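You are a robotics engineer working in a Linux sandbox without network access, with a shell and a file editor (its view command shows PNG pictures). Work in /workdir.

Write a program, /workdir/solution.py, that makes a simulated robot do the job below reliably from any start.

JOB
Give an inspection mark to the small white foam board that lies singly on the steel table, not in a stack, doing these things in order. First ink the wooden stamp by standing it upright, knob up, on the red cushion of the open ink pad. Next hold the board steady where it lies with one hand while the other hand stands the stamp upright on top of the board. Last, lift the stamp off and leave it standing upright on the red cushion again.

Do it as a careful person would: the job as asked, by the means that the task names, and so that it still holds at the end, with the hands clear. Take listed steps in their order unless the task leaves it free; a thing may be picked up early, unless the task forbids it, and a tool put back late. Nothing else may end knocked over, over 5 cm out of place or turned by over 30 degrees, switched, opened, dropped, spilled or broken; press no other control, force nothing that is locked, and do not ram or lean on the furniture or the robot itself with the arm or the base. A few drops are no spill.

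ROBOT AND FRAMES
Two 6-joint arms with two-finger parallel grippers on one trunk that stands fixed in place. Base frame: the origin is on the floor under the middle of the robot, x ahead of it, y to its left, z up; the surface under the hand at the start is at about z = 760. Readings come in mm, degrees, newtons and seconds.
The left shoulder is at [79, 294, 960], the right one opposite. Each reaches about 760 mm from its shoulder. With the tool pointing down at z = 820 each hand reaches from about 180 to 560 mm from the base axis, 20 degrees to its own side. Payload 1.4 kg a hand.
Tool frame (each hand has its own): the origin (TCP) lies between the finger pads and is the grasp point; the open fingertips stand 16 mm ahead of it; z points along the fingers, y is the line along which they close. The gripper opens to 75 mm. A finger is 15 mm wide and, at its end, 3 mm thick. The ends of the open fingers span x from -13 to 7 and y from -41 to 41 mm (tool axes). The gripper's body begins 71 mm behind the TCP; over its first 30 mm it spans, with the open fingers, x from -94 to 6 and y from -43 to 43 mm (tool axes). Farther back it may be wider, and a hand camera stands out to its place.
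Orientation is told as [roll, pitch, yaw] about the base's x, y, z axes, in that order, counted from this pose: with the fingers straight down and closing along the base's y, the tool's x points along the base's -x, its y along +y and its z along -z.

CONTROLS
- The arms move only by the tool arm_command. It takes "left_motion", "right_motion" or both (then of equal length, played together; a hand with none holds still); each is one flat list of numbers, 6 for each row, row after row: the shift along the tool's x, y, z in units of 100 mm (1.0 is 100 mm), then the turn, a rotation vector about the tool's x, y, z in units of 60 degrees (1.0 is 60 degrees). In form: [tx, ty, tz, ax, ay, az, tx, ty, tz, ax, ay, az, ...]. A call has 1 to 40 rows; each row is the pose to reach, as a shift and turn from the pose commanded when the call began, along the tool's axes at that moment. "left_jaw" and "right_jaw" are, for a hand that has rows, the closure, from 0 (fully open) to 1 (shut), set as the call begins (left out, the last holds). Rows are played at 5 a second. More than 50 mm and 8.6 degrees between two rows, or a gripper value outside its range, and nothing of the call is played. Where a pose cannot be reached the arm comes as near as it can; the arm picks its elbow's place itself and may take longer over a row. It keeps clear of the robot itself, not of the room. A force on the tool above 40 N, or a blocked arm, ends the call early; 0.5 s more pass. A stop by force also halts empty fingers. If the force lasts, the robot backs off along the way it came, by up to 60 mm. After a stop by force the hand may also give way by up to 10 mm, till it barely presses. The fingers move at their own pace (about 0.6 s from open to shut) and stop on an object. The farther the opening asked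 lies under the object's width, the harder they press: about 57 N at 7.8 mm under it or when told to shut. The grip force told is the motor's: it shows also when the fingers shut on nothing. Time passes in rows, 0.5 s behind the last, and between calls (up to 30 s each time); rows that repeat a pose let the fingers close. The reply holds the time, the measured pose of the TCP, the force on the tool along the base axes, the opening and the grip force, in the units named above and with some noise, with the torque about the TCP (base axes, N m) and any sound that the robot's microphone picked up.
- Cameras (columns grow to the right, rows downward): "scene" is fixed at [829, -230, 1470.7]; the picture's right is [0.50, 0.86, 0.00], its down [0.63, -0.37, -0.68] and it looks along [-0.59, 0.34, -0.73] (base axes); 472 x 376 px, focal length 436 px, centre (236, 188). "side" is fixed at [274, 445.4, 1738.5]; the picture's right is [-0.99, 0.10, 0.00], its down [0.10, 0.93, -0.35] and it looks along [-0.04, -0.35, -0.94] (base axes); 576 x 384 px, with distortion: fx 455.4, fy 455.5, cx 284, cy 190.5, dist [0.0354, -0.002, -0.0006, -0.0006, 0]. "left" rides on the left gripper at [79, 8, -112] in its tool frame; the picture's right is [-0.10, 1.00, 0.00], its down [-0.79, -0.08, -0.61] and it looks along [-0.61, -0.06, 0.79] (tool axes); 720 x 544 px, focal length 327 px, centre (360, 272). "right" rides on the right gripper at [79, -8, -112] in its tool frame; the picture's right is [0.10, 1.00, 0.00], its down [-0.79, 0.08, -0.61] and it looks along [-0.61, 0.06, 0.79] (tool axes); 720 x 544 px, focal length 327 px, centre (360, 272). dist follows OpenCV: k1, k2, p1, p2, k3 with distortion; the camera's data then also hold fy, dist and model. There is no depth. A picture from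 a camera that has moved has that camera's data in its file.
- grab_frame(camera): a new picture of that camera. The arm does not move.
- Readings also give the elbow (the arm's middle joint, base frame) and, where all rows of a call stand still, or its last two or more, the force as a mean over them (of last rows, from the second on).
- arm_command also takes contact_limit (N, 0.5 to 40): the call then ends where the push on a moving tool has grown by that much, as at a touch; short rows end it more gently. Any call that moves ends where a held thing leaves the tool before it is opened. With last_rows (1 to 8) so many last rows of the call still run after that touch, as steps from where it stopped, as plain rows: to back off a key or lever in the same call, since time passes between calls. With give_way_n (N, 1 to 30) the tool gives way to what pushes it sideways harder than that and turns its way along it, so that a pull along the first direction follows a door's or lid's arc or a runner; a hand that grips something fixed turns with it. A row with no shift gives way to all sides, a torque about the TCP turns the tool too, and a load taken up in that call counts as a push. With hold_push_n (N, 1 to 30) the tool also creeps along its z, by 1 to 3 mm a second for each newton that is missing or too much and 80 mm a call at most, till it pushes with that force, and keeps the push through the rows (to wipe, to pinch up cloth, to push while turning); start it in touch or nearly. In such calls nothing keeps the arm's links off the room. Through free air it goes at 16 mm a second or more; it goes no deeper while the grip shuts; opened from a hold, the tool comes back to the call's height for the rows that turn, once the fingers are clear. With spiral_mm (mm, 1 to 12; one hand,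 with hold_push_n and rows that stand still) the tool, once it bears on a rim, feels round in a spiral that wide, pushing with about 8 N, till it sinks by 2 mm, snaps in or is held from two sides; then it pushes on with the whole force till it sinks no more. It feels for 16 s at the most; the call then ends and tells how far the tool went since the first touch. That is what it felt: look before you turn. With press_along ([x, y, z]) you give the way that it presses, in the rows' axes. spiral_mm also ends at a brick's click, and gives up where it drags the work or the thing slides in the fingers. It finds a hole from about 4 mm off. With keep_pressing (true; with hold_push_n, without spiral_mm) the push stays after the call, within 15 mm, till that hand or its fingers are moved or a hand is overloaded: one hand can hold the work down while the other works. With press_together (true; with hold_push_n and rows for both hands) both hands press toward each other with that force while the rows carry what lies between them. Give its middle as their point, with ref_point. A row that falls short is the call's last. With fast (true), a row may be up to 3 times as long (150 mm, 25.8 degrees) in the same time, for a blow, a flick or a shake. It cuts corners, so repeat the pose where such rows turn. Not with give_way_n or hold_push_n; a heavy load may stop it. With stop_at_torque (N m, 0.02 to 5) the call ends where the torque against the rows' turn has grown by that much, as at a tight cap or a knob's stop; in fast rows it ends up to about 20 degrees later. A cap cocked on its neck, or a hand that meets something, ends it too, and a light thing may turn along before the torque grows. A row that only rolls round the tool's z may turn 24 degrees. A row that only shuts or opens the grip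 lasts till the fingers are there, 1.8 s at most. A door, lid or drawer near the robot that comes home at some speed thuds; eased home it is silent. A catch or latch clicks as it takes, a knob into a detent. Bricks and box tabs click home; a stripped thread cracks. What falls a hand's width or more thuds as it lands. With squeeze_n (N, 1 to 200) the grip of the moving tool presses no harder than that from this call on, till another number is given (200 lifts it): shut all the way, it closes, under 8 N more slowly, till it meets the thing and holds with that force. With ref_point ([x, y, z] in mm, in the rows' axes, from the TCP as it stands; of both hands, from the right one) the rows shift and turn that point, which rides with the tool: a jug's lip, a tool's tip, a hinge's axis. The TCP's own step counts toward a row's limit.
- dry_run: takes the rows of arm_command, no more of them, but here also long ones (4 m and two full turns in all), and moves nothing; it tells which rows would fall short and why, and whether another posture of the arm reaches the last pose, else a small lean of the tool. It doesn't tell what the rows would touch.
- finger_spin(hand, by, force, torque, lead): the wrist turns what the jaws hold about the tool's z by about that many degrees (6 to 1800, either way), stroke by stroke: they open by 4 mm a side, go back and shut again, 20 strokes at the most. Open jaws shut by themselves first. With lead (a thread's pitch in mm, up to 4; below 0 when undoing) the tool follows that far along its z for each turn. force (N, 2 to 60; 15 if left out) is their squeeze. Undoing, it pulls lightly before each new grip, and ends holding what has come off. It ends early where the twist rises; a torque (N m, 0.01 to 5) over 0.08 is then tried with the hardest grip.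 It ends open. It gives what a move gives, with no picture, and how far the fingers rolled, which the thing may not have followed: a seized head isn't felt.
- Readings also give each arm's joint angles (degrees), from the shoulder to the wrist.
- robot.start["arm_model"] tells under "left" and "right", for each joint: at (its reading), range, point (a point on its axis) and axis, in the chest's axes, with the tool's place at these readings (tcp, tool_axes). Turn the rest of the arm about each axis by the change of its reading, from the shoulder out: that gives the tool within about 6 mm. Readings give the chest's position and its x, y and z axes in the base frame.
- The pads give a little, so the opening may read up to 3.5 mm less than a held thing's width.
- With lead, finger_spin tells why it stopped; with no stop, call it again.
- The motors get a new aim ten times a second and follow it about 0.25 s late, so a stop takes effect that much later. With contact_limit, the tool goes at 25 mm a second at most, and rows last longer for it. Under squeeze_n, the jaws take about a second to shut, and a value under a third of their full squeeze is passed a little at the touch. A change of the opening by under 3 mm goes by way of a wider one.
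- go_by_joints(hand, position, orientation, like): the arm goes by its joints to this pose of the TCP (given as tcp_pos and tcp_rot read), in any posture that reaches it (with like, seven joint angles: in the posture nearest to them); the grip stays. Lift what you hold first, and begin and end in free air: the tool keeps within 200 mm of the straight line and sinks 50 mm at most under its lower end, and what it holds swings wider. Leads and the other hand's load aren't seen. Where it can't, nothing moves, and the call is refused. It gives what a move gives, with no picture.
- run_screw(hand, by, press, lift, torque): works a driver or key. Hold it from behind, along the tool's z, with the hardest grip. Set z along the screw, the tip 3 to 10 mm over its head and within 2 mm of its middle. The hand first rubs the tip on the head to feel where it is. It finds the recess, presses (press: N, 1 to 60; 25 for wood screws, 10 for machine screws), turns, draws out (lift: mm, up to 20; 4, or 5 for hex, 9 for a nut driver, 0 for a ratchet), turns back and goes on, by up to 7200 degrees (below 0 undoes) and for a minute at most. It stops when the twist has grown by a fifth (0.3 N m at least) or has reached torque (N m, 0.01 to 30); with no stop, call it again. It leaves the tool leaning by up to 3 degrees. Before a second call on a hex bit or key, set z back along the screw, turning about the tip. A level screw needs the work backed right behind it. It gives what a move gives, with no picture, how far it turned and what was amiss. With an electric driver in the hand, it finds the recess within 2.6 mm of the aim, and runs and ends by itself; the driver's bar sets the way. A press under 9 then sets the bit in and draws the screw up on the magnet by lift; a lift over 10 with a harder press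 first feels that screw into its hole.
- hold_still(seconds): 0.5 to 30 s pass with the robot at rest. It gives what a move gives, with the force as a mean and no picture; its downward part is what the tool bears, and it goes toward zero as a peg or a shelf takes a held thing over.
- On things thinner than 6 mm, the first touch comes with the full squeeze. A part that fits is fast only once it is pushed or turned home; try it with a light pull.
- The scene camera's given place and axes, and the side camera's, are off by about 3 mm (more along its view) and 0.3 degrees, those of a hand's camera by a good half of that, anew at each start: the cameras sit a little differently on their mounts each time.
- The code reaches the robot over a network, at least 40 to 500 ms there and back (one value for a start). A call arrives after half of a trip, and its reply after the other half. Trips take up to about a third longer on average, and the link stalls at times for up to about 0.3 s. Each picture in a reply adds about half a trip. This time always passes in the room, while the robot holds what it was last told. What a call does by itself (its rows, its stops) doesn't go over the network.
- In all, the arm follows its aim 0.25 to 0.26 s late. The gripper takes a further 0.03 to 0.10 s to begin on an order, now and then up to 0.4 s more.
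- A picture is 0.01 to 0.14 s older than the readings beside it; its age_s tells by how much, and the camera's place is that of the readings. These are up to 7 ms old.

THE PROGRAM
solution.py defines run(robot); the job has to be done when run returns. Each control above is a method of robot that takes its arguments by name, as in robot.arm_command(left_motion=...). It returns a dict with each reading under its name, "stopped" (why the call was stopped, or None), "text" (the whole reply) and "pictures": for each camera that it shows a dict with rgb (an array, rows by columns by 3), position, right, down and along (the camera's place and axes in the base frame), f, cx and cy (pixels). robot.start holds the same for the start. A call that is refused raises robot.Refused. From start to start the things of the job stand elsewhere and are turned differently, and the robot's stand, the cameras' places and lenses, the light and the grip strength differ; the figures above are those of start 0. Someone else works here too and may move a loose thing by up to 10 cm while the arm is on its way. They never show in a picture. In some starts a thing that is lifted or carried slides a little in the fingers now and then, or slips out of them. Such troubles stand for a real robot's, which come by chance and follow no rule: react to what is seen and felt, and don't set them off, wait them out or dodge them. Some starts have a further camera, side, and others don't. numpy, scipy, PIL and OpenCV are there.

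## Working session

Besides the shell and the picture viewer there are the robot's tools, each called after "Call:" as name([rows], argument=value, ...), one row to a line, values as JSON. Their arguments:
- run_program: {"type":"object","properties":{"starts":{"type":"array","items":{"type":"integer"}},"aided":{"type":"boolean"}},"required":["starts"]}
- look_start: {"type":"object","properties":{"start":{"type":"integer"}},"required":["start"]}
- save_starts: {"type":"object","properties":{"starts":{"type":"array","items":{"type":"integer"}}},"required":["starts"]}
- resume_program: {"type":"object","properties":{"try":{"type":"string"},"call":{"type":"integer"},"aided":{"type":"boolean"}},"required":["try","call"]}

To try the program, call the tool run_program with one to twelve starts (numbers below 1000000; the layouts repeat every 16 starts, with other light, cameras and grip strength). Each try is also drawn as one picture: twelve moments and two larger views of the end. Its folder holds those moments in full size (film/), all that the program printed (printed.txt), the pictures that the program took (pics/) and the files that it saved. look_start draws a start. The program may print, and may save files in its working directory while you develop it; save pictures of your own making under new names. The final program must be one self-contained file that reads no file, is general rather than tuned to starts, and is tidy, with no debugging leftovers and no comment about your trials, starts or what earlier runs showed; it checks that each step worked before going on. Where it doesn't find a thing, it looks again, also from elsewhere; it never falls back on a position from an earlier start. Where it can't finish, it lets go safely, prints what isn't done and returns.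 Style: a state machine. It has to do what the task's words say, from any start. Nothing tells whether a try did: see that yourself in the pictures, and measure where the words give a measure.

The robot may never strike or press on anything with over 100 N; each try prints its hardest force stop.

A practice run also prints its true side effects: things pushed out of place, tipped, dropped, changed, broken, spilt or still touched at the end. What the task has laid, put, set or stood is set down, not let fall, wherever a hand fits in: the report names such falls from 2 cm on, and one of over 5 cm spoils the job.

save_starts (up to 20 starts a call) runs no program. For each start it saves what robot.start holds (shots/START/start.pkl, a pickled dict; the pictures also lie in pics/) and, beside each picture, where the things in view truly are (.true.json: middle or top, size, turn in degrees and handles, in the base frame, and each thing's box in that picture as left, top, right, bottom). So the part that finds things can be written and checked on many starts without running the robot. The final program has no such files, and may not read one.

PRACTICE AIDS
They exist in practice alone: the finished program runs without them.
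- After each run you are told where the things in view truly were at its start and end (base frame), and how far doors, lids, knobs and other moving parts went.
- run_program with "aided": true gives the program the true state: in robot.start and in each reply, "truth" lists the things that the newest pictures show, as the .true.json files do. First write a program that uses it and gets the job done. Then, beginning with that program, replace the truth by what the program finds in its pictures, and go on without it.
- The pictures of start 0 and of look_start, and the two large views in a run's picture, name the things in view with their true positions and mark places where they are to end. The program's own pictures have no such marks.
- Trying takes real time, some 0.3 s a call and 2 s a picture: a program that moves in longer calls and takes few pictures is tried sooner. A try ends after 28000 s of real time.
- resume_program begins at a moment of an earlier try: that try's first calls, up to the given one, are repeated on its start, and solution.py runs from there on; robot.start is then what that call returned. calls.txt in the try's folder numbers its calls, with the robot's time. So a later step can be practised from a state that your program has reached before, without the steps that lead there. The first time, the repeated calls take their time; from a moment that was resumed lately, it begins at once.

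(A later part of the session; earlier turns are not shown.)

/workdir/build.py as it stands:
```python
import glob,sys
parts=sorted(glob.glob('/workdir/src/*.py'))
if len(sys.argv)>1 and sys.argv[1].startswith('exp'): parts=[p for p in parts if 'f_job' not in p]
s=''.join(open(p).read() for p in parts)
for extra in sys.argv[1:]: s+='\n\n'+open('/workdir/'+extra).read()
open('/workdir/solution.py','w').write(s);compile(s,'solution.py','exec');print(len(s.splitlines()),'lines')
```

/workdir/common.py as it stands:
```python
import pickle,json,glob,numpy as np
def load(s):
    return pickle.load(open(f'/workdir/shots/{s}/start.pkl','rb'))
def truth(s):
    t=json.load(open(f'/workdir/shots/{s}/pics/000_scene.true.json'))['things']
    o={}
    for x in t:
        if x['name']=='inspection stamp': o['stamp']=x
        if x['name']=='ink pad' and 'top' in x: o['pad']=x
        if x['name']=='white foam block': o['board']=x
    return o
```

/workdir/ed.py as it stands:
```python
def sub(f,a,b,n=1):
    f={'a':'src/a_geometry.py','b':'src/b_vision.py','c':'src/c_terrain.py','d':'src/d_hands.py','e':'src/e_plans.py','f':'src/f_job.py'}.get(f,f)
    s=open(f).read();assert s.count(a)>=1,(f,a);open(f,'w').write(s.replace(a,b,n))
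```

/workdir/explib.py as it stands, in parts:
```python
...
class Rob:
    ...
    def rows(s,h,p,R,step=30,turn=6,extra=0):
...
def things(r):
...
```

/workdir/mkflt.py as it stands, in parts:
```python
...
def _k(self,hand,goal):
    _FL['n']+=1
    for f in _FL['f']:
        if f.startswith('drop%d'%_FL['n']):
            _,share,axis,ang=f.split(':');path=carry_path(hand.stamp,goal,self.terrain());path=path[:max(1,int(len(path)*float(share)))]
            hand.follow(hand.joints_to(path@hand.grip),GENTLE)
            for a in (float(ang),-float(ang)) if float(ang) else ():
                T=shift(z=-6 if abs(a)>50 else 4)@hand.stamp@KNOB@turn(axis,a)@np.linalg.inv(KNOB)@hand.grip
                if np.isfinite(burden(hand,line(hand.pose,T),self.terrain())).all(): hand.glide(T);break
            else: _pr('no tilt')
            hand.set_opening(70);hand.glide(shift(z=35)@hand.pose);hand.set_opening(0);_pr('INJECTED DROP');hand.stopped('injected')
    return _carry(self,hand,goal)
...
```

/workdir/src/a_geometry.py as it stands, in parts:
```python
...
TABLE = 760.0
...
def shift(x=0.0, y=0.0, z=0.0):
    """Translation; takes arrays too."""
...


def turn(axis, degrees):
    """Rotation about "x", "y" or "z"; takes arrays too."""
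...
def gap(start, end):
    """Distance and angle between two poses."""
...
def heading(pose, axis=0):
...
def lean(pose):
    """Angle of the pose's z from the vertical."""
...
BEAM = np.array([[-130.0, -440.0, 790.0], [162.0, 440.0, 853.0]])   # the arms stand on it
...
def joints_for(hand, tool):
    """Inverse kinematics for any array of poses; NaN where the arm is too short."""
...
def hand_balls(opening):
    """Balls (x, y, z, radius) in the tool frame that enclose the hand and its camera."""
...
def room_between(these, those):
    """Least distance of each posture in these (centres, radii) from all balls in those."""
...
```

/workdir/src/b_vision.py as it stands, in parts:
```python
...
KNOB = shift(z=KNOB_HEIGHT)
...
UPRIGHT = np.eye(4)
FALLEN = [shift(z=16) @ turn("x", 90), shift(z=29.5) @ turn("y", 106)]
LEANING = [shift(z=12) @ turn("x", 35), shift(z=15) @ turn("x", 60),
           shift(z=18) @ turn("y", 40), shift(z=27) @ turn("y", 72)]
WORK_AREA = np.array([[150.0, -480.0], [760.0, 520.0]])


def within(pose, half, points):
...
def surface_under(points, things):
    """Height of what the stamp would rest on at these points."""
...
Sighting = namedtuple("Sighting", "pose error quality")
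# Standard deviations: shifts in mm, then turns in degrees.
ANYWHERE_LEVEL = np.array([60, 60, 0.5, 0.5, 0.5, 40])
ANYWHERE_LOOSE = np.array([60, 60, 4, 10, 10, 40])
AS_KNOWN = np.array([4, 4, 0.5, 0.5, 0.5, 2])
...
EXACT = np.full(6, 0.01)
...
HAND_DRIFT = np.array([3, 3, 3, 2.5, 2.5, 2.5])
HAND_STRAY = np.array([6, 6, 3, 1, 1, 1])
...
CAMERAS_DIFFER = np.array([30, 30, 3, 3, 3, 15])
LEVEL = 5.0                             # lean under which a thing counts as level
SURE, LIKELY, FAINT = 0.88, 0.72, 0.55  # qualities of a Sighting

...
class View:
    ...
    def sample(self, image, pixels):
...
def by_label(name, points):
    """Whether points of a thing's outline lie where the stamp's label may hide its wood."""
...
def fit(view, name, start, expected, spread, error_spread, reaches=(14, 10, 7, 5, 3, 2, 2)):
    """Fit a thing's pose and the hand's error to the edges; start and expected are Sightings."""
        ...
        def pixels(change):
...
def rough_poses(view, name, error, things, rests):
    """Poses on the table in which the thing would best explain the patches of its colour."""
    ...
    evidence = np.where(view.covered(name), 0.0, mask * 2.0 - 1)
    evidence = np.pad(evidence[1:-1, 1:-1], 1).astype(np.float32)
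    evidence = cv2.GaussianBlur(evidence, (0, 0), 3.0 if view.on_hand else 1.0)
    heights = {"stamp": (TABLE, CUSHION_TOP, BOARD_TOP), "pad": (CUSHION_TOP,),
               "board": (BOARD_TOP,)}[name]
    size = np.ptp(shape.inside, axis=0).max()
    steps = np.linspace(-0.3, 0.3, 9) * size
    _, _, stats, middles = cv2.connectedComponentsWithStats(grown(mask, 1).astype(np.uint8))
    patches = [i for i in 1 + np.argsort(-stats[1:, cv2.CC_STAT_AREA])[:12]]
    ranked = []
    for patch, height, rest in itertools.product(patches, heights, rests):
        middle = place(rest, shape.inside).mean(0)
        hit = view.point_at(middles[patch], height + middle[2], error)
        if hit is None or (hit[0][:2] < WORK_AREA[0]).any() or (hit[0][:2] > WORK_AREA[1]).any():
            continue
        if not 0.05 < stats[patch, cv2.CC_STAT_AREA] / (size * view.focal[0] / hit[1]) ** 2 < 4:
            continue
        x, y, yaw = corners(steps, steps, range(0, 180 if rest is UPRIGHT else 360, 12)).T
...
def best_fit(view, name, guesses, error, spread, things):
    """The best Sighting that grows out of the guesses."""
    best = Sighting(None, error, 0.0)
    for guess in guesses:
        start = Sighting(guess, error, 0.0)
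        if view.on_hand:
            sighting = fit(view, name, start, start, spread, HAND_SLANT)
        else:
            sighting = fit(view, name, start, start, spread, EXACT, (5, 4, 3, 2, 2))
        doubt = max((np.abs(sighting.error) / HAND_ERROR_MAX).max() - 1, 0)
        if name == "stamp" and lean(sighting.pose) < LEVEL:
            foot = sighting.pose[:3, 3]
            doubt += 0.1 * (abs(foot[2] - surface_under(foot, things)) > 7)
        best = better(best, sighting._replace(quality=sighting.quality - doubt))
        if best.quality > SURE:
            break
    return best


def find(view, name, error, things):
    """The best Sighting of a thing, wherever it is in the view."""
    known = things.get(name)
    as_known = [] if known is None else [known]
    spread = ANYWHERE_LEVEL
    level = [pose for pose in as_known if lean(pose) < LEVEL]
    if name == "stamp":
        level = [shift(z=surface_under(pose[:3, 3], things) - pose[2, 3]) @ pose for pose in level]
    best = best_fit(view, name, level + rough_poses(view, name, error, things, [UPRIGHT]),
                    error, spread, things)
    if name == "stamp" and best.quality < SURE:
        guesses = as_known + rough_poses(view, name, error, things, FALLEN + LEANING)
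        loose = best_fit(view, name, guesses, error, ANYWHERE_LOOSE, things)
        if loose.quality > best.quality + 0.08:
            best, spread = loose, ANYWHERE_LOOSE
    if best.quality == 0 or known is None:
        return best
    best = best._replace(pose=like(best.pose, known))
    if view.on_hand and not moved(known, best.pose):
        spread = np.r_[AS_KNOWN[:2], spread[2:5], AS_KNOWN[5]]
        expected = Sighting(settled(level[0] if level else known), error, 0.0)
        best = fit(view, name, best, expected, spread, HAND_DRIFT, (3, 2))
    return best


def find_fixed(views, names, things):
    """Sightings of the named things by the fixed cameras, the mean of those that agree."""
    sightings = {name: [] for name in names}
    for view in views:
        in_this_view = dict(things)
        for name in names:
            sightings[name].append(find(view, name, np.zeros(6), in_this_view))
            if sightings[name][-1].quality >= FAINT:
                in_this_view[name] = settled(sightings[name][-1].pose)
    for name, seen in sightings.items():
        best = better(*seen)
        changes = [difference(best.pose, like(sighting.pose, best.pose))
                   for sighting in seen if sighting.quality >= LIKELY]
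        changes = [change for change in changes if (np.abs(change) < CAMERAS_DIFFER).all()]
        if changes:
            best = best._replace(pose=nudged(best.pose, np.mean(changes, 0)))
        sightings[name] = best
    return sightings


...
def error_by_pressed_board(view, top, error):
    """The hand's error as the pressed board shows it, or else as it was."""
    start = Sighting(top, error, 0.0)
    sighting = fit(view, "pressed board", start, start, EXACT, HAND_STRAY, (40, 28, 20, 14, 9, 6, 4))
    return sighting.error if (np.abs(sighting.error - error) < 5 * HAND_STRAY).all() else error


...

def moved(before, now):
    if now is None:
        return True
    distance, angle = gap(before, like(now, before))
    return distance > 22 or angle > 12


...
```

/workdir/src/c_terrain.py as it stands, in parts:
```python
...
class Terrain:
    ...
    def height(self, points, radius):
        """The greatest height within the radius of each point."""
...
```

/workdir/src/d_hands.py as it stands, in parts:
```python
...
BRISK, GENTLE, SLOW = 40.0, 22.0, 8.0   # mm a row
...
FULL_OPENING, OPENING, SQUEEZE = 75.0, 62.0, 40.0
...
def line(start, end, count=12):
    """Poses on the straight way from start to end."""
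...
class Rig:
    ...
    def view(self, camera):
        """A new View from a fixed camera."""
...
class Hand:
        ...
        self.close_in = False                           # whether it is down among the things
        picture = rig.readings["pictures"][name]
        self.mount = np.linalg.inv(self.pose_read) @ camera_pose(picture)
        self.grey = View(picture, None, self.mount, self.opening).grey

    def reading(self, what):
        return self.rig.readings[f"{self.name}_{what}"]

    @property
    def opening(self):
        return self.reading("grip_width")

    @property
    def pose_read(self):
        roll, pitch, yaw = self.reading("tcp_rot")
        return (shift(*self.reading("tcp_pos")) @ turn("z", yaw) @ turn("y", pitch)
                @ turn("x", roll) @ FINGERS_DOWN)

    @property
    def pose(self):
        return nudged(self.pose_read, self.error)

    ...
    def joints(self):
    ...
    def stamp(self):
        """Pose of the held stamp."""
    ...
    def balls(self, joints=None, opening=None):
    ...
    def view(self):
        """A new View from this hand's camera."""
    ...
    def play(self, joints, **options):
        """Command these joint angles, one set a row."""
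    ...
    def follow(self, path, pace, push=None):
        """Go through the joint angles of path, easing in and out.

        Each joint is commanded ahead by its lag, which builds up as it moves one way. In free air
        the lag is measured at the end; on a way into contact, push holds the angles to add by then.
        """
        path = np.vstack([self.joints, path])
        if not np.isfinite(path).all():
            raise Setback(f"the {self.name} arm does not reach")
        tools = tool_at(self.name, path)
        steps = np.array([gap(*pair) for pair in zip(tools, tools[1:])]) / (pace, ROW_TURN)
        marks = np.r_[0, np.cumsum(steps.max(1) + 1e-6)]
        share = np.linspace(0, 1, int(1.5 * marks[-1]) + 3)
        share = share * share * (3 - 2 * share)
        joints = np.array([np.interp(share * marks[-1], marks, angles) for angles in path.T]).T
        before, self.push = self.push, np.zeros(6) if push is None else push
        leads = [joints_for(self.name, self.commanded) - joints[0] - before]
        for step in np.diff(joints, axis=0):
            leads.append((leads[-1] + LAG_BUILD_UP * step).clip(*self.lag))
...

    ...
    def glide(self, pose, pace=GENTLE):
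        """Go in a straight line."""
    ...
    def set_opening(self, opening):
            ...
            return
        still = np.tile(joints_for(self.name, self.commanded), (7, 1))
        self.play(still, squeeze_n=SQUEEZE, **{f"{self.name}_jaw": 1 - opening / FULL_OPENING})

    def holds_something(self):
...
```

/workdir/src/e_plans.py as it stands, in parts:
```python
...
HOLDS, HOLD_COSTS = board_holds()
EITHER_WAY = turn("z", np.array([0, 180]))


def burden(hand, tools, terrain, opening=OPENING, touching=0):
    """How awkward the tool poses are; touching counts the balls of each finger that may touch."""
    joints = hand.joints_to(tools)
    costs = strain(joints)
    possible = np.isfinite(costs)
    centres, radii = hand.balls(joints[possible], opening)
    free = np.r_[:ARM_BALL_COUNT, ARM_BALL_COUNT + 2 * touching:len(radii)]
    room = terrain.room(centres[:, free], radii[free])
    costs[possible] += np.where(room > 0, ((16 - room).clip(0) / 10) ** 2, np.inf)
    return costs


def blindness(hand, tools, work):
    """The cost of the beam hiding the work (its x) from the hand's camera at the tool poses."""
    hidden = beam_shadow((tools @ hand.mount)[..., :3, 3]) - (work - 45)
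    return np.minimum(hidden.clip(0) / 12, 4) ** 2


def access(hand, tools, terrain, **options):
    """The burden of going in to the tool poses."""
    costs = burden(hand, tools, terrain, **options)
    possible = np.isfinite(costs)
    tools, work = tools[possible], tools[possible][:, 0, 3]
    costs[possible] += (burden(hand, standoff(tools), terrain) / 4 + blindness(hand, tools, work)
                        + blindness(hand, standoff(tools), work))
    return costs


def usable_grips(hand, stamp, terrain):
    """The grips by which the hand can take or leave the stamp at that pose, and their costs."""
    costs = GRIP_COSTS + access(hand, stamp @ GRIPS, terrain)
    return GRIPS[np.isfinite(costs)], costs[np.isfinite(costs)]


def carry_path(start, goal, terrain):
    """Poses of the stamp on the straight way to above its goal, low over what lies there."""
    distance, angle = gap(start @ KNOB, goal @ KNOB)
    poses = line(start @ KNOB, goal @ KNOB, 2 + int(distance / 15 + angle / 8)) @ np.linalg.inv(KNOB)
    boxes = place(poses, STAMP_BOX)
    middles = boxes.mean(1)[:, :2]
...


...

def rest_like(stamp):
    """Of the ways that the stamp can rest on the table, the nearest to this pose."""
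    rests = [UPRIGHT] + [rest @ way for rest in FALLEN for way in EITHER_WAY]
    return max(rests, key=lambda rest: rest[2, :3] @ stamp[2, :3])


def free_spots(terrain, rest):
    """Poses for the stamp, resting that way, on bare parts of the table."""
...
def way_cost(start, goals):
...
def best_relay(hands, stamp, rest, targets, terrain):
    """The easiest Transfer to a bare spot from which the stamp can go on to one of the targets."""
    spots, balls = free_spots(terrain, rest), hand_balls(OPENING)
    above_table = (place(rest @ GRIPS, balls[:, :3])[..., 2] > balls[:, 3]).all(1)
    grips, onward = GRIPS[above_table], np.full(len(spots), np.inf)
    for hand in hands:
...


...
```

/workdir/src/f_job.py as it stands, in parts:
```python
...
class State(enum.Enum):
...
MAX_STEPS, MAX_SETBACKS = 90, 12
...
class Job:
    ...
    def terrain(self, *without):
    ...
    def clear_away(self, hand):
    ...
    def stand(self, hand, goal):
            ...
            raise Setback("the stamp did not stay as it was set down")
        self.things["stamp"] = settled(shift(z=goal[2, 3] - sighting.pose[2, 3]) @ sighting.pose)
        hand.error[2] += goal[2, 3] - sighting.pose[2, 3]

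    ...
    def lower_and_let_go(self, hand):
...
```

```bash
cd /workdir && python - <<'E'
from ed import sub
sub('b','''WORK_AREA = np.array([[150.0, -480.0], [760.0, 520.0]])

''','''EITHER_WAY = turn("z", np.array([0, 180]))
LEVEL = 5.0                                 # lean under which a thing counts as resting flat
WORK_AREA = np.array([[150.0, -480.0], [760.0, 520.0]])


def rest_like(pose):
    """Of the ways to rest on a level surface, the nearest to this pose."""
    rests = [UPRIGHT] + [rest @ way for rest in FALLEN for way in EITHER_WAY]
    return max(rests, key=lambda rest: rest[2, :3] @ pose[2, :3])


def footing(pose):
    """The frame of the surface that a thing at this pose would rest flat on."""
    return pose @ np.linalg.inv(rest_like(pose))


def rests_flat(pose):
    return lean(footing(pose)) < LEVEL


def laid_flat(pose, height):
    """The nearest pose that rests flat on a level surface at that height."""
    base = footing(pose)
    return shift(*base[:2, 3], height) @ turn("z", heading(base)) @ rest_like(pose)


def settled(pose):
    """The pose laid flat, if it nearly is."""
    return laid_flat(pose, footing(pose)[2, 3]) if rests_flat(pose) else pose


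def like(pose, other):
    """Of a thing's two poses that look alike, the one nearer to other."""
    return pose if np.sum(pose[:3, :2] * other[:3, :2]) >= 0 else pose @ turn("z", 180)


def moved(before, now):
    if now is None:
        return True
    distance, angle = gap(before, like(now, before))
    return distance > 22 or angle > 12

''')
s=open('src/b_vision.py').read()
i=s.rindex('\n\ndef moved(before, now):');s=s[:i]
s=s.replace('LEVEL = 5.0                             # lean under which a thing counts as level\n','')
a=s.index('def find(view, name, error, things):');b=s.index('def find_fixed')
s=s[:a]+'''def find(view, name, error, things):
    """The best Sighting of a thing, wherever it is in the view."""
    known = things.get(name)
    as_known = [] if known is None else [known]
    flat = [pose for pose in as_known if rests_flat(pose)]
    searches = [([UPRIGHT], flat, ANYWHERE_FLAT)]
    if name == "stamp":
        flat[:] = [laid_flat(pose, surface_under(pose[:3, 3], things)) for pose in flat]
        searches += [(FALLEN, [], ANYWHERE_FLAT), (FALLEN + LEANING, as_known, ANYWHERE_LOOSE)]
    best, spread = Sighting(None, error, 0.0), ANYWHERE_FLAT
    for rests, guesses, freedom in searches:
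        guesses = guesses + rough_poses(view, name, error, things, rests)
        sighting = best_fit(view, name, guesses, error, freedom, things)
        if sighting.quality > best.quality + 0.08:
            best, spread = sighting, freedom
        if best.quality >= SURE:
            break
    if best.pose is None or known is None:
        return best
    best = best._replace(pose=like(best.pose, known))
    if view.on_hand and not moved(known, best.pose):
        spread = np.r_[AS_KNOWN[:2], spread[2:5], AS_KNOWN[5]]
        expected = Sighting(flat[0] if flat else known, error, 0.0)
        best = fit(view, name, best, expected, spread, HAND_DRIFT, (3, 2))
    return best


'''+s[b:]
s=s.replace('ANYWHERE_LEVEL','ANYWHERE_FLAT')
open('src/b_vision.py','w').write(s)
sub('b','''        if name == "stamp" and lean(sighting.pose) < LEVEL:
            foot = sighting.pose[:3, 3]
''','''        if name == "stamp" and rests_flat(sighting.pose):
            foot = footing(sighting.pose)[:3, 3]
''')
sub('e','EITHER_WAY = turn("z", np.array([0, 180]))\n','')
sub('e','''def rest_like(stamp):
    """Of the ways that the stamp can rest on the table, the nearest to this pose."""
    rests = [UPRIGHT] + [rest @ way for rest in FALLEN for way in EITHER_WAY]
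    return max(rests, key=lambda rest: rest[2, :3] @ stamp[2, :3])


''','')
sub('e','''    spots, balls = free_spots(terrain, rest), hand_balls(OPENING)
''','''    spots, balls = free_spots(terrain, rest), hand_balls(OPENING)
    spots = spots[way_cost(stamp, spots) > 0.15]
''')
sub('f','''        self.things["stamp"] = settled(shift(z=goal[2, 3] - sighting.pose[2, 3]) @ sighting.pose)
''','''        self.things["stamp"] = laid_flat(sighting.pose, footing(goal)[2, 3])
''')
E
tail -5 src/b_vision.py; python t_lean.py; cat t_fixed.py
```

```text
    """Whether the view shows the board all round the stamp's foot at that pose."""
    steps = np.linspace(-1, 1, 21)
    pixels = view.project(place(foot, corners(*np.outer(STAMP_HALF + 3, steps), (0,))), error)
    pixels = pixels[view.shows(pixels) & ~view.sample(view.covered("board"), pixels)]
    return len(pixels) < 20 or view.sample(view.masks["pressed board"], pixels).mean() > 0.8
runs/018_start9 24 q0.82 [266.4 -50.2 776.0] -161.28173742218868 89.99311313241822 old 0.81 {'name': 'inspection stamp', 'centre': [259.0, -13.0, 776.0], 'size': [58.0, 32.0, 77.0], 'yaw': -161.0, 'tilt': 91, 'foot_top_z': [759.0, 792.0]} 1.2
runs/018_start9 25 q0.97 [272.7 -53.9 776.0] -160.68242885019552 90.07345335734202 old 0.97 {'name': 'inspection stamp', 'centre': [259.0, -13.0, 776.0], 'size': [58.0, 32.0, 77.0], 'yaw': -161.0, 'tilt': 91, 'foot_top_z': [759.0, 792.0]} 0.3
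runs/018_start13 56 q0.88 [ 502.3  110.4  770.1] 39.99734322660667 44.61344072231267 old 0.84 {'name': 'inspection stamp', 'centre': [517.0, 84.0, 797.0], 'size': [58.0, 32.0, 77.0], 'yaw': -141.0, 'tilt': 45, 'foot_top_z': [759.0, 835.0]} 0.8
runs/018_start13 57 q0.86 [ 498.7  107.2  771.8] 37.82927154661863 42.74274947337093 old 0.56 {'name': 'inspection stamp', 'centre': [517.0, 84.0, 797.0], 'size': [58.0, 32.0, 77.0], 'yaw': -141.0, 'tilt': 45, 'foot_top_z': [759.0, 835.0]} 1.6
import sys,os
os.environ['OMP_NUM_THREADS']='1';os.environ['OPENBLAS_NUM_THREADS']='1'
from rv import *
from multiprocessing import Pool
cv2.setNumThreads(1)
N=('board','pad','stamp')
def one(run):
    P=[p for p in finds(run) if p['tag'] and p['tag'][1] in('scene','side')];out=[]
    tags=sorted({p['tag'] for p in P if p['tag'][1]=='scene'})
    for tg in tags:
        p=[p for p in P if p['tag']==tg][0]
        if len(p['truth'])<3: continue
        pic,v=getview(run,p);pm=picmap(run);v2=View(getpic(pm[tg[0]+1]))
        q=[q for q in P if q['tag']==(tg[0]+1,'side')]
        if q: v2=getview(run,q[0])[1]
        T=tposes(p['truth'])
        for key,vs in (('both',[v,v2]),('scene',[v])):
            S=find_fixed(vs,N,p['things'])
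            on=stands_on(settled(S['stamp'].pose),settled(S['pad'].pose),TRAY_HALF) if S['stamp'].pose is not None else None
            for n in N:
                e=difference(T[n],like(S[n].pose,T[n])) if S[n].pose is not None else np.full(6,999)
                out.append((key,n,run[5:],tg[0],np.hypot(*e[:2]),abs(e[2]),abs(e[5]),S[n].quality*100))
            if on!=(T['stamp'][2,3]>770): print('ON wrong',run,tg,key,on,flush=True)
    return out
if __name__=='__main__':
    runs=sorted(sum((glob.glob(f'runs/{p}*') for p in sys.argv[1:]),[]))
    R=sum(Pool(2).map(one,runs),[])
    for k in sorted({r[:2] for r in R}):
        S=[r for r in R if r[:2]==k];A=np.array([r[4:] for r in S])
        print(k,len(A),'xy,z,yaw,q pct 0/50/95/100',*np.percentile(A,[0,50,95,100],axis=0).T,[S[i][2:4] for i in np.argsort(A[:,3])[:2]])
```

```bash
cd /workdir && python - <<'E'
from ed import sub
sub('a','''    x, z = camera[..., 0], camera[..., 2]
    return x + (BEAM[1, 0] - x).clip(0) * (z - TABLE) / (z - BEAM[1, 2]).clip(1) - (x - BEAM[1, 0]).clip(0)''',
'''    edge, _, top = BEAM[1]
    return edge + (edge - camera[..., 0]).clip(0) * (top - TABLE) / (camera[..., 2] - top).clip(1)''')
sub('a','from collections import namedtuple','from collections import Counter, namedtuple')
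sub('a','''looked at anew."""

''','''looked at anew."""


TROUBLES = (Setback, ValueError, cv2.error)     # the last two: a picture or pose beyond fitting

''')
sub('f','MAX_STEPS, MAX_SETBACKS = 90, 12','MAX_STEPS, MAX_SETBACKS, MAX_REPEATS = 90, 12, 4')
sub('f','''        state, setbacks = State.SURVEY, 0
''','''        state, setbacks = State.SURVEY, Counter()
''')
sub('f','''            except Setback as setback:
                print(f"Could not {state.value}: {setback}.")
                state, setbacks = State.RECOVER, setbacks + 1
            if state is State.DONE:
                print("The board is marked, and the stamp stands on its cushion.")
                return
            if setbacks > MAX_SETBACKS:
                break
''','''            except TROUBLES as trouble:
                report = f"Could not {state.value}: {trouble}."
                print(report)
                setbacks[report] += 1
                if setbacks[report] > MAX_REPEATS or sum(setbacks.values()) > MAX_SETBACKS:
                    break
                state = State.RECOVER
            if state is State.DONE:
                print("The board is marked, and the stamp stands on its cushion.")
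                return
''')
sub('f','''            with contextlib.suppress(Setback):
                if hand.grip is not None and hand.holds_something():
                    self.lower_and_let_go(hand)
                self.clear_away(hand)
        left_undone = ([State.INK] * (not self.inked) + [State.MARK] * (not self.marked)
                       + [State.RETURN])
        print("Not done: " + "; ".join(state.value for state in left_undone) + ".")
''','''            with contextlib.suppress(*TROUBLES):
                if hand.grip is not None and hand.holds_something():
                    self.lower_and_let_go(hand)
                self.clear_away(hand)
        done = {State.INK: self.inked, State.MARK: self.marked, State.RETURN: False}
        print("Not done: " + "; ".join(state.value for state in done if not done[state]) + ".")
        if lean(self.things.get("stamp", UPRIGHT)) > LEVEL:
            print("The stamp was not upright when last seen.")
''')
E
awk 'length>100{print FILENAME": "FNR": "$0}' src/*.py; python -m pyflakes --version; python -m pycodestyle --version
```

```text
src/b_vision.py: 274:         rims.append((part[hull], pixels[hull], sides[:, ::-1] * (1, -1) / lengths[:, None], lengths))
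src/b_vision.py: 340:         found &= ~view.sample(covered, edges + 2 * normals) & ~(by_label(name, points) & (reach > 2))
src/b_vision.py: 412:     return [pose for score, _, pose in sorted(ranked, reverse=True)[:2 + 2 * len(rests)] if score > 0]
src/b_vision.py: 504:     sighting = fit(view, "pressed board", start, start, EXACT, HAND_STRAY, (40, 28, 20, 14, 9, 6, 4))
src/d_hands.py: 118:             options[f"{self.name}_motion"] = np.c_[steps[:, :3, 3] / 100, turns / 60].ravel().tolist()
src/d_hands.py: 173:         for room, least in ((room_between(balls, self.other.balls()), 8), (terrain.room(*balls), 0)):
src/d_hands.py: 245:         self.play(np.linspace(joints_for(self.name, self.commanded), self.joints + self.lag.mean(0), 4))
src/e_plans.py: 86:     poses = line(start @ KNOB, goal @ KNOB, 2 + int(distance / 15 + angle / 8)) @ np.linalg.inv(KNOB)
python3.13: No module named pyflakes
python3.13: No module named pycodestyle
```

```bash
cd /workdir && python - <<'E'
from ed import sub
sub('b','''        rims.append((part[hull], pixels[hull], sides[:, ::-1] * (1, -1) / lengths[:, None], lengths))
''','''        outward = sides[:, ::-1] * (1, -1) / lengths[:, None]
        rims.append((part[hull], pixels[hull], outward, lengths))
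''')
sub('b','''        found &= ~view.sample(covered, edges + 2 * normals) & ~(by_label(name, points) & (reach > 2))
''','''        found &= ~view.sample(covered, edges + 2 * normals)
        if reach > 2:
            found &= ~by_label(name, points)
''')
sub('b','''    return [pose for score, _, pose in sorted(ranked, reverse=True)[:2 + 2 * len(rests)] if score > 0]
''','''    ranked.sort(reverse=True)
    return [pose for score, _, pose in ranked[:2 + 2 * len(rests)] if score > 0]
''')
sub('b','''    patches = [i for i in 1 + np.argsort(-stats[1:, cv2.CC_STAT_AREA])[:12]]
''','''    patches = 1 + np.argsort(-stats[1:, cv2.CC_STAT_AREA])[:12]
''')
sub('b','''    start = Sighting(top, error, 0.0)
    sighting = fit(view, "pressed board", start, start, EXACT, HAND_STRAY, (40, 28, 20, 14, 9, 6, 4))
''','''    start, reaches = Sighting(top, error, 0.0), (40, 28, 20, 14, 9, 6, 4)
    sighting = fit(view, "pressed board", start, start, EXACT, HAND_STRAY, reaches)
''')
sub('d','''            options[f"{self.name}_motion"] = np.c_[steps[:, :3, 3] / 100, turns / 60].ravel().tolist()
''','''            rows = np.c_[steps[:, :3, 3] / 100, turns / 60]
            options[f"{self.name}_motion"] = rows.ravel().tolist()
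''')
sub('d','''        for room, least in ((room_between(balls, self.other.balls()), 8), (terrain.room(*balls), 0)):
''','''        to_other_arm, to_things = room_between(balls, self.other.balls()), terrain.room(*balls)
        for room, least in ((to_other_arm, 8), (to_things, 0)):
''')
sub('d','''        self.play(np.linspace(joints_for(self.name, self.commanded), self.joints + self.lag.mean(0), 4))
''','''        self.play(np.linspace(self.joints_commanded, self.joints + self.lag.mean(0), 4))
''')
sub('d','''    @property
    def stamp(self):''','''    @property
    def joints_commanded(self):
        return joints_for(self.name, self.commanded)

    @property
    def stamp(self):''')
sub('d','[joints_for(self.name, self.commanded) - joints[0] - before]','[self.joints_commanded - joints[0] - before]')
sub('d','np.tile(joints_for(self.name, self.commanded), (7, 1))','np.tile(self.joints_commanded, (7, 1))')
sub('e','''    poses = line(start @ KNOB, goal @ KNOB, 2 + int(distance / 15 + angle / 8)) @ np.linalg.inv(KNOB)
''','''    count = 2 + int(distance / 15 + angle / 8)
    poses = line(start @ KNOB, goal @ KNOB, count) @ np.linalg.inv(KNOB)
''')
s=open('mkflt.py').read()
s=s.replace("""            for a in (float(ang),-float(ang)) if float(ang) else ():
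                T=shift(z=-6 if abs(a)>50 else 4)@hand.stamp@KNOB@turn(axis,a)@np.linalg.inv(KNOB)@hand.grip
""","""            for a,yw in [(sg*float(ang),yw) for yw in (0,30,-30,60,-60) for sg in (1,-1)] if float(ang) else ():
                T=shift(z=-6 if abs(a)>50 else 4)@hand.stamp@KNOB@turn('z',yw)@turn(axis,a)@np.linalg.inv(KNOB)@hand.grip
""").replace("hand.glide(shift(z=35)@hand.pose)","hand.follow(hand.joints-np.linspace(1,9,9)[:,None]*np.eye(6)[1],GENTLE)")
open('mkflt.py','w').write(s)
E
awk 'length>100{print FILENAME": "FNR": "$0}' src/*.py; python mkflt.py 9=drop1:0.3:x:58 13=drop2:0.45:x:-58 3=drop1:0.3:x:55 5=drop1:0.6:x:55 6=drop3:0.5:x:58 && python build.py dbg.py flt.py
```

```text
1658 lines
```

Call:
run_program(starts=[9,13,3,5,6], aided=true)

```text
start 9: the program ran to its end; ended at 484 s after 231 calls; force stops 0; side effects: none; picture: runs/022_start9/film.png
truly, at the start (base frame, mm): inspection stamp middle [269.0, -109.0, 798.0], turned -159.0 degrees; ink pad top [321.0, 32.0, 774.0], turned 26.0 degrees; white foam block middle [536.0, -35.0, 777.0], turned 147.0 degrees; ink pad middle [305.0, 65.0, 768.0], turned 26.0 degrees; count key middle [489.0, -308.0, 797.0], slid to -0.0 (shut 0.0, open 5.0); zero key middle [489.0, -347.0, 797.0], slid to -0.0 (shut 0.0, open 5.0); tally counter middle [505.0, -325.0, 783.0], turned -90.0 degrees; second hooked bottom flap middle [530.0, 356.0, 773.0], turned to 2.5 degrees (shut 90.0, open 0.0); second hooked bottom flap middle [543.0, 358.0, 789.0], turned to 3.7 degrees (shut 90.0, open 0.0); second hooked bottom flap middle [541.0, 360.0, 786.0], turned to 3.5 degrees (shut 90.0, open 0.0); second hooked bottom flap middle [532.0, 358.0, 770.0], turned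 to 2.2 degrees (shut 90.0, open 0.0); second hooked bottom flap middle [540.0, 362.0, 783.0], turned to 2.7 degrees (shut 90.0, open 0.0); second hooked bottom flap middle [539.0, 363.0, 779.0], turned to 2.5 degrees (shut 90.0, open 0.0); second hooked bottom flap middle [534.0, 360.0, 767.0], turned to 2.0 degrees (shut 90.0, open 0.0); second hooked bottom flap middle [538.0, 365.0, 776.0], turned to 2.3 degrees (shut 90.0, open 0.0); second hooked bottom flap middle [559.0, 357.0, 791.0], turned to 2.5 degrees (shut 90.0, open 0.0)
truly, at the end (base frame, mm): inspection stamp middle [322.0, 31.0, 812.0], turned 26.0 degrees; ink pad top [325.0, 30.0, 774.0], turned 26.0 degrees; white foam block middle [482.0, -18.0, 777.0], turned 150.0 degrees; zero key middle [489.0, -347.0, 797.0], slid to -0.0 (shut 0.0, open 5.0); count key middle [489.0, -308.0, 797.0], slid to -0.0 (shut 0.0, open 5.0); tally counter middle [505.0, -325.0, 783.0], turned -90.0 degrees; bottom tongue flap middle [539.0, 380.0, 791.0], turned to -3.5 degrees (shut 90.0, open 0.0); bottom tongue flap middle [528.0, 378.0, 775.0], turned to -2.6 degrees (shut 90.0, open 0.0); second hooked bottom flap middle [543.0, 358.0, 789.0], turned to 3.7 degrees (shut 90.0, open 0.0); second hooked bottom flap middle [530.0, 356.0, 773.0], turned to 2.5 degrees (shut 90.0, open 0.0); second hooked bottom flap middle [541.0, 360.0, 786.0], turned to 3.5 degrees (shut 90.0, open 0.0); second hooked bottom flap middle [540.0, 362.0, 783.0], turned to 2.7 degrees (shut 90.0, open 0.0); bottom tongue flap middle [552.0, 378.0, 794.0], turned to -3.7 degrees (shut 90.0, open 0.0); second hooked bottom flap middle [538.0, 365.0, 776.0], turned to 2.3 degrees (shut 90.0, open 0.0); bottom tongue flap middle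 [562.0, 381.0, 797.0], turned to -3.7 degrees (shut 90.0, open 0.0); bottom tongue flap middle [565.0, 374.0, 800.0], turned to -3.5 degrees (shut 90.0, open 0.0)
truly, parts that move: count key slides from 0 (shut) to 5 (open) mm: -0 at the start, -0 to -0 on the way, -0 at the end; zero key slides from 0 (shut) to 5 (open) mm: -0 at the start, -0 to -0 on the way, -0 at the end; second hooked bottom flap turns from 90 (shut) to 0 (open) degrees: 2.5 at the start, 2.5 to 2.5 on the way, 2.5 at the end; second hooked bottom flap turns from 90 (shut) to 0 (open) degrees: 3.7 at the start, 3.7 to 3.7 on the way, 3.7 at the end; second hooked bottom flap turns from 90 (shut) to 0 (open) degrees: 3.5 at the start, 3.5 to 3.5 on the way, 3.5 at the end; second hooked bottom flap turns from 90 (shut) to 0 (open) degrees: 2.2 at the start, 2.2 to 2.2 on the way, 2.2 at the end; second hooked bottom flap turns from 90 (shut) to 0 (open) degrees: 2.7 at the start, 2.7 to 2.7 on the way, 2.7 at the end; second hooked bottom flap turns from 90 (shut) to 0 (open) degrees: 2.5 at the start, 2.5 to 2.5 on the way, 2.5 at the end
Could not ink the stamp on the cushion: the left arm stopped short: injected.
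Could not take the stamp: the left hand does not get to its place.
Could not stand the stamp on the held board: the left arm stopped short: a row was out of reach.
The board is marked, and the stamp stands on its cushion.

start 13: the program ran to its end; ended at 413 s after 201 calls; force stops 0; side effects: none; picture: runs/022_start13/film.png
truly, at the start (base frame, mm): inspection stamp middle [395.0, -15.0, 798.0], turned -92.0 degrees; ink pad top [414.0, 201.0, 774.0], turned -96.0 degrees; white foam block middle [550.0, -4.0, 777.0], turned 140.0 degrees; ink pad middle [450.0, 197.0, 768.0], turned -96.0 degrees; count key middle [489.0, -258.0, 797.0], slid to -0.0 (shut 0.0, open 5.0); zero key middle [489.0, -297.0, 797.0], slid to -0.0 (shut 0.0, open 5.0); tally counter middle [505.0, -275.0, 783.0], turned -90.0 degrees; second hooked bottom flap middle [530.0, 406.0, 773.0], turned to 2.5 degrees (shut 90.0, open 0.0); second hooked bottom flap middle [543.0, 408.0, 789.0], turned to 3.7 degrees (shut 90.0, open 0.0); second hooked bottom flap middle [541.0, 410.0, 786.0], turned to 3.5 degrees (shut 90.0, open 0.0); second hooked bottom flap middle [532.0, 408.0, 770.0], turned to 2.2 degrees (shut 90.0, open 0.0); second hooked bottom flap middle [540.0, 412.0, 783.0], turned to 2.7 degrees (shut 90.0, open 0.0); second hooked bottom flap middle [539.0, 413.0, 779.0], turned to 2.5 degrees (shut 90.0, open 0.0); second hooked bottom flap middle [559.0, 407.0, 791.0], turned to 2.5 degrees (shut 90.0, open 0.0); second hooked bottom flap middle [534.0, 410.0, 767.0], turned to 2.0 degrees (shut 90.0, open 0.0); second hooked bottom flap middle [538.0, 415.0, 776.0], turned to 2.3 degrees (shut 90.0, open 0.0)
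truly, at the end (base frame, mm): inspection stamp middle [413.0, 204.0, 812.0], turned -95.0 degrees; ink pad top [415.0, 201.0, 774.0], turned -96.0 degrees; white foam block middle [550.0, -4.0, 777.0], turned 140.0 degrees; zero key middle [489.0, -297.0, 797.0], slid to -0.0 (shut 0.0, open 5.0); count key middle [489.0, -258.0, 797.0], slid to -0.0 (shut 0.0, open 5.0); bottom tongue flap middle [539.0, 430.0, 791.0], turned to -3.5 degrees (shut 90.0, open 0.0); bottom tongue flap middle [528.0, 428.0, 775.0], turned to -2.6 degrees (shut 90.0, open 0.0); second hooked bottom flap middle [530.0, 406.0, 773.0], turned to 2.5 degrees (shut 90.0, open 0.0); second hooked bottom flap middle [543.0, 408.0, 789.0], turned to 3.7 degrees (shut 90.0, open 0.0); ink pad middle [451.0, 197.0, 768.0], turned -96.0 degrees; check scale tare button middle [496.0, -511.0, 779.0], slid to -0.0 (shut 0.0, open 2.0); bottom tongue flap middle [552.0, 428.0, 794.0], turned to -3.7 degrees (shut 90.0, open 0.0); tally counter middle [505.0, -275.0, 783.0], turned -90.0 degrees; second hooked bottom flap middle [559.0, 407.0, 791.0], turned to 2.5 degrees (shut 90.0, open 0.0); bottom tongue flap middle [565.0, 424.0, 800.0], turned to -3.5 degrees (shut 90.0, open 0.0); second hooked bottom flap middle [573.0, 403.0, 798.0], turned to 3.6 degrees (shut 90.0, open 0.0)
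truly, parts that move: count key slides from 0 (shut) to 5 (open) mm: -0 at the start, -0 to -0 on the way, -0 at the end; zero key slides from 0 (shut) to 5 (open) mm: -0 at the start, -0 to -0 on the way, -0 at the end; second hooked bottom flap turns from 90 (shut) to 0 (open) degrees: 2.5 at the start, 2.5 to 2.5 on the way, 2.5 at the end; second hooked bottom flap turns from 90 (shut) to 0 (open) degrees: 3.7 at the start, 3.7 to 3.7 on the way, 3.7 at the end; second hooked bottom flap turns from 90 (shut) to 0 (open) degrees: 3.5 at the start, 3.5 to 3.5 on the way, 3.5 at the end; second hooked bottom flap turns from 90 (shut) to 0 (open) degrees: 2.2 at the start, 2.2 to 2.2 on the way, 2.2 at the end; second hooked bottom flap turns from 90 (shut) to 0 (open) degrees: 2.7 at the start, 2.7 to 2.7 on the way, 2.7 at the end; second hooked bottom flap turns from 90 (shut) to 0 (open) degrees: 2.5 at the start, 2.5 to 2.5 on the way, 2.5 at the end
Could not stand the stamp on the held board: the left arm stopped short: injected.
Could not take the stamp: the right hand does not get to its place.
Could not ink the stamp on the cushion: the right arm does not reach.
The board is marked, and the stamp stands on its cushion.

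start 3: the program ran to its end; ended at 345 s after 125 calls; force stops 0; side effects: none; picture: runs/022_start3/film.png
truly, at the start (base frame, mm): inspection stamp middle [332.0, 33.0, 798.0], turned 33.0 degrees; ink pad top [289.0, 178.0, 774.0], turned -1.0 degrees; white foam block middle [555.0, -12.0, 777.0], turned -15.0 degrees; count key middle [489.0, -208.0, 797.0], slid to -0.0 (shut 0.0, open 5.0); ink pad middle [290.0, 214.0, 768.0], turned -1.0 degrees; zero key middle [489.0, -247.0, 797.0], slid to -0.0 (shut 0.0, open 5.0); tally counter middle [505.0, -225.0, 783.0], turned -90.0 degrees; check scale tare button middle [496.0, -461.0, 779.0], slid to -0.0 (shut 0.0, open 2.0); check scale middle [585.0, -410.0, 769.0], turned -93.0 degrees
truly, at the end (base frame, mm): inspection stamp middle [291.0, 178.0, 812.0], turned -1.0 degrees; ink pad top [290.0, 177.0, 774.0], turned -1.0 degrees; white foam block middle [555.0, -12.0, 777.0], turned -15.0 degrees; ink pad middle [290.0, 213.0, 768.0], turned -1.0 degrees; check scale tare button middle [496.0, -461.0, 779.0], slid to -0.0 (shut 0.0, open 2.0); zero key middle [489.0, -247.0, 797.0], slid to -0.0 (shut 0.0, open 5.0); second hooked bottom flap middle [530.0, 456.0, 773.0], turned to 2.5 degrees (shut 90.0, open 0.0); bottom tongue flap middle [539.0, 480.0, 791.0], turned to -3.5 degrees (shut 90.0, open 0.0); second hooked bottom flap middle [543.0, 458.0, 789.0], turned to 3.7 degrees (shut 90.0, open 0.0); bottom tongue flap middle [528.0, 478.0, 775.0], turned to -2.6 degrees (shut 90.0, open 0.0); bottom tongue flap middle [552.0, 478.0, 794.0], turned to -3.7 degrees (shut 90.0, open 0.0); second hooked bottom flap middle [559.0, 457.0, 791.0], turned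 to 2.5 degrees (shut 90.0, open 0.0); count key middle [489.0, -208.0, 797.0], slid to -0.0 (shut 0.0, open 5.0); bottom tongue flap middle [565.0, 474.0, 800.0], turned to -3.5 degrees (shut 90.0, open 0.0); bottom tongue flap middle [562.0, 481.0, 797.0], turned to -3.7 degrees (shut 90.0, open 0.0); second hooked bottom flap middle [573.0, 453.0, 798.0], turned to 3.6 degrees (shut 90.0, open 0.0)
truly, parts that move: count key slides from 0 (shut) to 5 (open) mm: -0 at the start, -0 to -0 on the way, -0 at the end; zero key slides from 0 (shut) to 5 (open) mm: -0 at the start, -0 to -0 on the way, -0 at the end; check scale tare button slides from 0 (shut) to 2 (open) mm: -0 at the start, -0 to -0 on the way, -0 at the end; second hooked bottom flap turns from 90 (shut) to 0 (open) degrees: 2.5 at the start, 2.5 to 2.5 on the way, 2.5 at the end; second hooked bottom flap turns from 90 (shut) to 0 (open) degrees: 3.7 at the start, 3.7 to 3.7 on the way, 3.7 at the end; bottom tongue flap turns from 90 (shut) to 0 (open) degrees: -3.5 at the start, -3.5 to -3.5 on the way, -3.5 at the end; second hooked bottom flap turns from 90 (shut) to 0 (open) degrees: 3.5 at the start, 3.5 to 3.5 on the way, 3.5 at the end; bottom tongue flap turns from 90 (shut) to 0 (open) degrees: -3.8 at the start, -3.8 to -3.8 on the way, -3.8 at the end
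Could not ink the stamp on the cushion: the left arm stopped short: injected.
Could not ink the stamp on the cushion: the pad is not where it was.
Could not hold the board: the board is not where it was.
Could not hold the board: the board is not where it was.
Could not hold the board: the board is not where it was.
Could not hold the board: the board is not where it was.
Could not hold the board: the board is not where it was.
Not done: stand the stamp on the held board; leave the stamp on the cushion.

start 5: the program ran to its end; ended at 312 s after 132 calls; force stops 0; side effects: none; picture: runs/022_start5/film.png
truly, at the start (base frame, mm): inspection stamp middle [327.0, -67.0, 798.0], turned 104.0 degrees; ink pad top [283.0, 274.0, 774.0], turned -100.0 degrees; white foam block middle [475.0, -54.0, 777.0], turned 41.0 degrees; ink pad middle [319.0, 268.0, 768.0], turned -100.0 degrees; count key middle [439.0, -258.0, 797.0], slid to -0.0 (shut 0.0, open 5.0); zero key middle [439.0, -297.0, 797.0], slid to -0.0 (shut 0.0, open 5.0); tally counter middle [455.0, -275.0, 783.0], turned -90.0 degrees; second hooked bottom flap middle [493.0, 408.0, 789.0], turned to 3.7 degrees (shut 90.0, open 0.0); second hooked bottom flap middle [480.0, 406.0, 773.0], turned to 2.5 degrees (shut 90.0, open 0.0); second hooked bottom flap middle [491.0, 410.0, 786.0], turned to 3.5 degrees (shut 90.0, open 0.0); second hooked bottom flap middle [490.0, 412.0, 783.0], turned to 2.7 degrees (shut 90.0, open 0.0); second hooked bottom flap middle [482.0, 408.0, 770.0], turned to 2.2 degrees (shut 90.0, open 0.0); second hooked bottom flap middle [509.0, 407.0, 791.0], turned to 2.5 degrees (shut 90.0, open 0.0); second hooked bottom flap middle [489.0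, 413.0, 779.0], turned to 2.5 degrees (shut 90.0, open 0.0); second hooked bottom flap middle [523.0, 403.0, 798.0], turned to 3.6 degrees (shut 90.0, open 0.0); second hooked bottom flap middle [488.0, 415.0, 776.0], turned to 2.3 degrees (shut 90.0, open 0.0)
truly, at the end (base frame, mm): inspection stamp middle [281.0, 274.0, 812.0], turned -99.0 degrees; ink pad top [285.0, 272.0, 774.0], turned -100.0 degrees; white foam block middle [476.0, -53.0, 777.0], turned 41.0 degrees; ink pad middle [321.0, 266.0, 768.0], turned -100.0 degrees; zero key middle [439.0, -297.0, 797.0], slid to -0.0 (shut 0.0, open 5.0); bottom tongue flap middle [489.0, 430.0, 791.0], turned to -3.5 degrees (shut 90.0, open 0.0); second hooked bottom flap middle [493.0, 408.0, 789.0], turned to 3.7 degrees (shut 90.0, open 0.0); bottom tongue flap middle [478.0, 428.0, 775.0], turned to -2.6 degrees (shut 90.0, open 0.0); second hooked bottom flap middle [480.0, 406.0, 773.0], turned to 2.5 degrees (shut 90.0, open 0.0); count key middle [439.0, -258.0, 797.0], slid to -0.0 (shut 0.0, open 5.0); bottom tongue flap middle [502.0, 428.0, 794.0], turned to -3.7 degrees (shut 90.0, open 0.0); check scale tare button middle [446.0, -511.0, 779.0], slid to -0.0 (shut 0.0, open 2.0); second hooked bottom flap middle [509.0, 407.0, 791.0], turned to 2.5 degrees (shut 90.0, open 0.0); bottom tongue flap middle [515.0, 424.0, 800.0], turned to -3.5 degrees (shut 90.0, open 0.0); bottom tongue flap middle [512.0, 431.0, 797.0], turned to -3.7 degrees (shut 90.0, open 0.0); second hooked bottom flap middle [523.0, 403.0, 798.0], turned to 3.6 degrees (shut 90.0, open 0.0)
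truly, parts that move: count key slides from 0 (shut) to 5 (open) mm: -0 at the start, -0 to -0 on the way, -0 at the end; zero key slides from 0 (shut) to 5 (open) mm: -0 at the start, -0 to -0 on the way, -0 at the end; second hooked bottom flap turns from 90 (shut) to 0 (open) degrees: 3.7 at the start, 3.7 to 3.7 on the way, 3.7 at the end; second hooked bottom flap turns from 90 (shut) to 0 (open) degrees: 2.5 at the start, 2.5 to 2.5 on the way, 2.5 at the end; second hooked bottom flap turns from 90 (shut) to 0 (open) degrees: 3.5 at the start, 3.5 to 3.5 on the way, 3.5 at the end; second hooked bottom flap turns from 90 (shut) to 0 (open) degrees: 2.7 at the start, 2.7 to 2.7 on the way, 2.7 at the end; second hooked bottom flap turns from 90 (shut) to 0 (open) degrees: 2.2 at the start, 2.2 to 2.2 on the way, 2.2 at the end; second hooked bottom flap turns from 90 (shut) to 0 (open) degrees: 2.5 at the start, 2.5 to 2.5 on the way, 2.5 at the end
Could not ink the stamp on the cushion: the left arm stopped short: injected.
Could not stand the stamp where it is easier to take: the right arm stopped short: stopped in row 40 (right hand): the held thing left the tool; the commanded pose is now the measured one.
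The board is marked, and the stamp stands on its cushion.

start 6: the program ran to its end; ended at 342 s after 163 calls; force stops 0; side effects: none; picture: runs/022_start6/film.png
truly, at the start (base frame, mm): inspection stamp middle [291.0, -136.0, 798.0], turned -89.0 degrees; ink pad top [290.0, 237.0, 774.0], turned -48.0 degrees; white foam block middle [342.0, 8.0, 777.0], turned -48.0 degrees; ink pad middle [317.0, 261.0, 768.0], turned -48.0 degrees; count key middle [439.0, -258.0, 797.0], slid to -0.0 (shut 0.0, open 5.0); zero key middle [439.0, -297.0, 797.0], slid to -0.0 (shut 0.0, open 5.0); tally counter middle [455.0, -275.0, 783.0], turned -90.0 degrees; second hooked bottom flap middle [493.0, 408.0, 789.0], turned to 3.7 degrees (shut 90.0, open 0.0); second hooked bottom flap middle [480.0, 406.0, 773.0], turned to 2.5 degrees (shut 90.0, open 0.0); second hooked bottom flap middle [491.0, 410.0, 786.0], turned to 3.5 degrees (shut 90.0, open 0.0); second hooked bottom flap middle [490.0, 412.0, 783.0], turned to 2.7 degrees (shut 90.0, open 0.0); second hooked bottom flap middle [509.0, 407.0, 791.0], turned to 2.5 degrees (shut 90.0, open 0.0); second hooked bottom flap middle [489.0, 413.0, 779.0], turned to 2.5 degrees (shut 90.0, open 0.0); second hooked bottom flap middle [523.0, 403.0, 798.0], turned to 3.6 degrees (shut 90.0, open 0.0); second hooked bottom flap middle [488.0, 415.0, 776.0], turned to 2.3 degrees (shut 90.0, open 0.0); bottom tongue flap middle [489.0, 430.0, 791.0], turned to -3.5 degrees (shut 90.0, open 0.0)
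truly, at the end (base frame, mm): inspection stamp middle [293.0, 236.0, 812.0], turned -47.0 degrees; ink pad top [292.0, 238.0, 774.0], turned -47.0 degrees; white foam block middle [341.0, 10.0, 777.0], turned -48.0 degrees; zero key middle [439.0, -297.0, 797.0], slid to -0.0 (shut 0.0, open 5.0); ink pad middle [318.0, 263.0, 768.0], turned -47.0 degrees; count key middle [439.0, -258.0, 797.0], slid to -0.0 (shut 0.0, open 5.0); tally counter middle [455.0, -275.0, 783.0], turned -90.0 degrees; bottom tongue flap middle [489.0, 430.0, 791.0], turned to -3.5 degrees (shut 90.0, open 0.0); bottom tongue flap middle [487.0, 431.0, 788.0], turned to -3.8 degrees (shut 90.0, open 0.0); second hooked bottom flap middle [493.0, 408.0, 789.0], turned to 3.7 degrees (shut 90.0, open 0.0); second hooked bottom flap middle [491.0, 410.0, 786.0], turned to 3.5 degrees (shut 90.0, open 0.0); bottom tongue flap middle [486.0, 433.0, 785.0], turned to -3.2 degrees (shut 90.0, open 0.0); second hooked bottom flap middle [480.0, 406.0, 773.0], turned to 2.5 degrees (shut 90.0, open 0.0); bottom tongue flap middle [478.0, 428.0, 775.0], turned to -2.6 degrees (shut 90.0, open 0.0); second hooked bottom flap middle [490.0, 412.0, 783.0], turned to 2.7 degrees (shut 90.0, open 0.0); bottom tongue flap middle [485.0, 435.0, 781.0], turned to -2.5 degrees (shut 90.0, open 0.0)
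truly, parts that move: count key slides from 0 (shut) to 5 (open) mm: -0 at the start, -0 to -0 on the way, -0 at the end; zero key slides from 0 (shut) to 5 (open) mm: -0 at the start, -0 to -0 on the way, -0 at the end; second hooked bottom flap turns from 90 (shut) to 0 (open) degrees: 3.7 at the start, 3.7 to 3.7 on the way, 3.7 at the end; second hooked bottom flap turns from 90 (shut) to 0 (open) degrees: 2.5 at the start, 2.5 to 2.5 on the way, 2.5 at the end; second hooked bottom flap turns from 90 (shut) to 0 (open) degrees: 3.5 at the start, 3.5 to 3.5 on the way, 3.5 at the end; second hooked bottom flap turns from 90 (shut) to 0 (open) degrees: 2.7 at the start, 2.7 to 2.7 on the way, 2.7 at the end; second hooked bottom flap turns from 90 (shut) to 0 (open) degrees: 2.5 at the start, 2.5 to 2.5 on the way, 2.5 at the end; second hooked bottom flap turns from 90 (shut) to 0 (open) degrees: 2.5 at the start, 2.5 to 2.5 on the way, 2.5 at the end
Could not leave the stamp on the cushion: the left arm stopped short: injected.
Could not take the stamp: the right hand does not get to its place.
The board is marked, and the stamp stands on its cushion.
```

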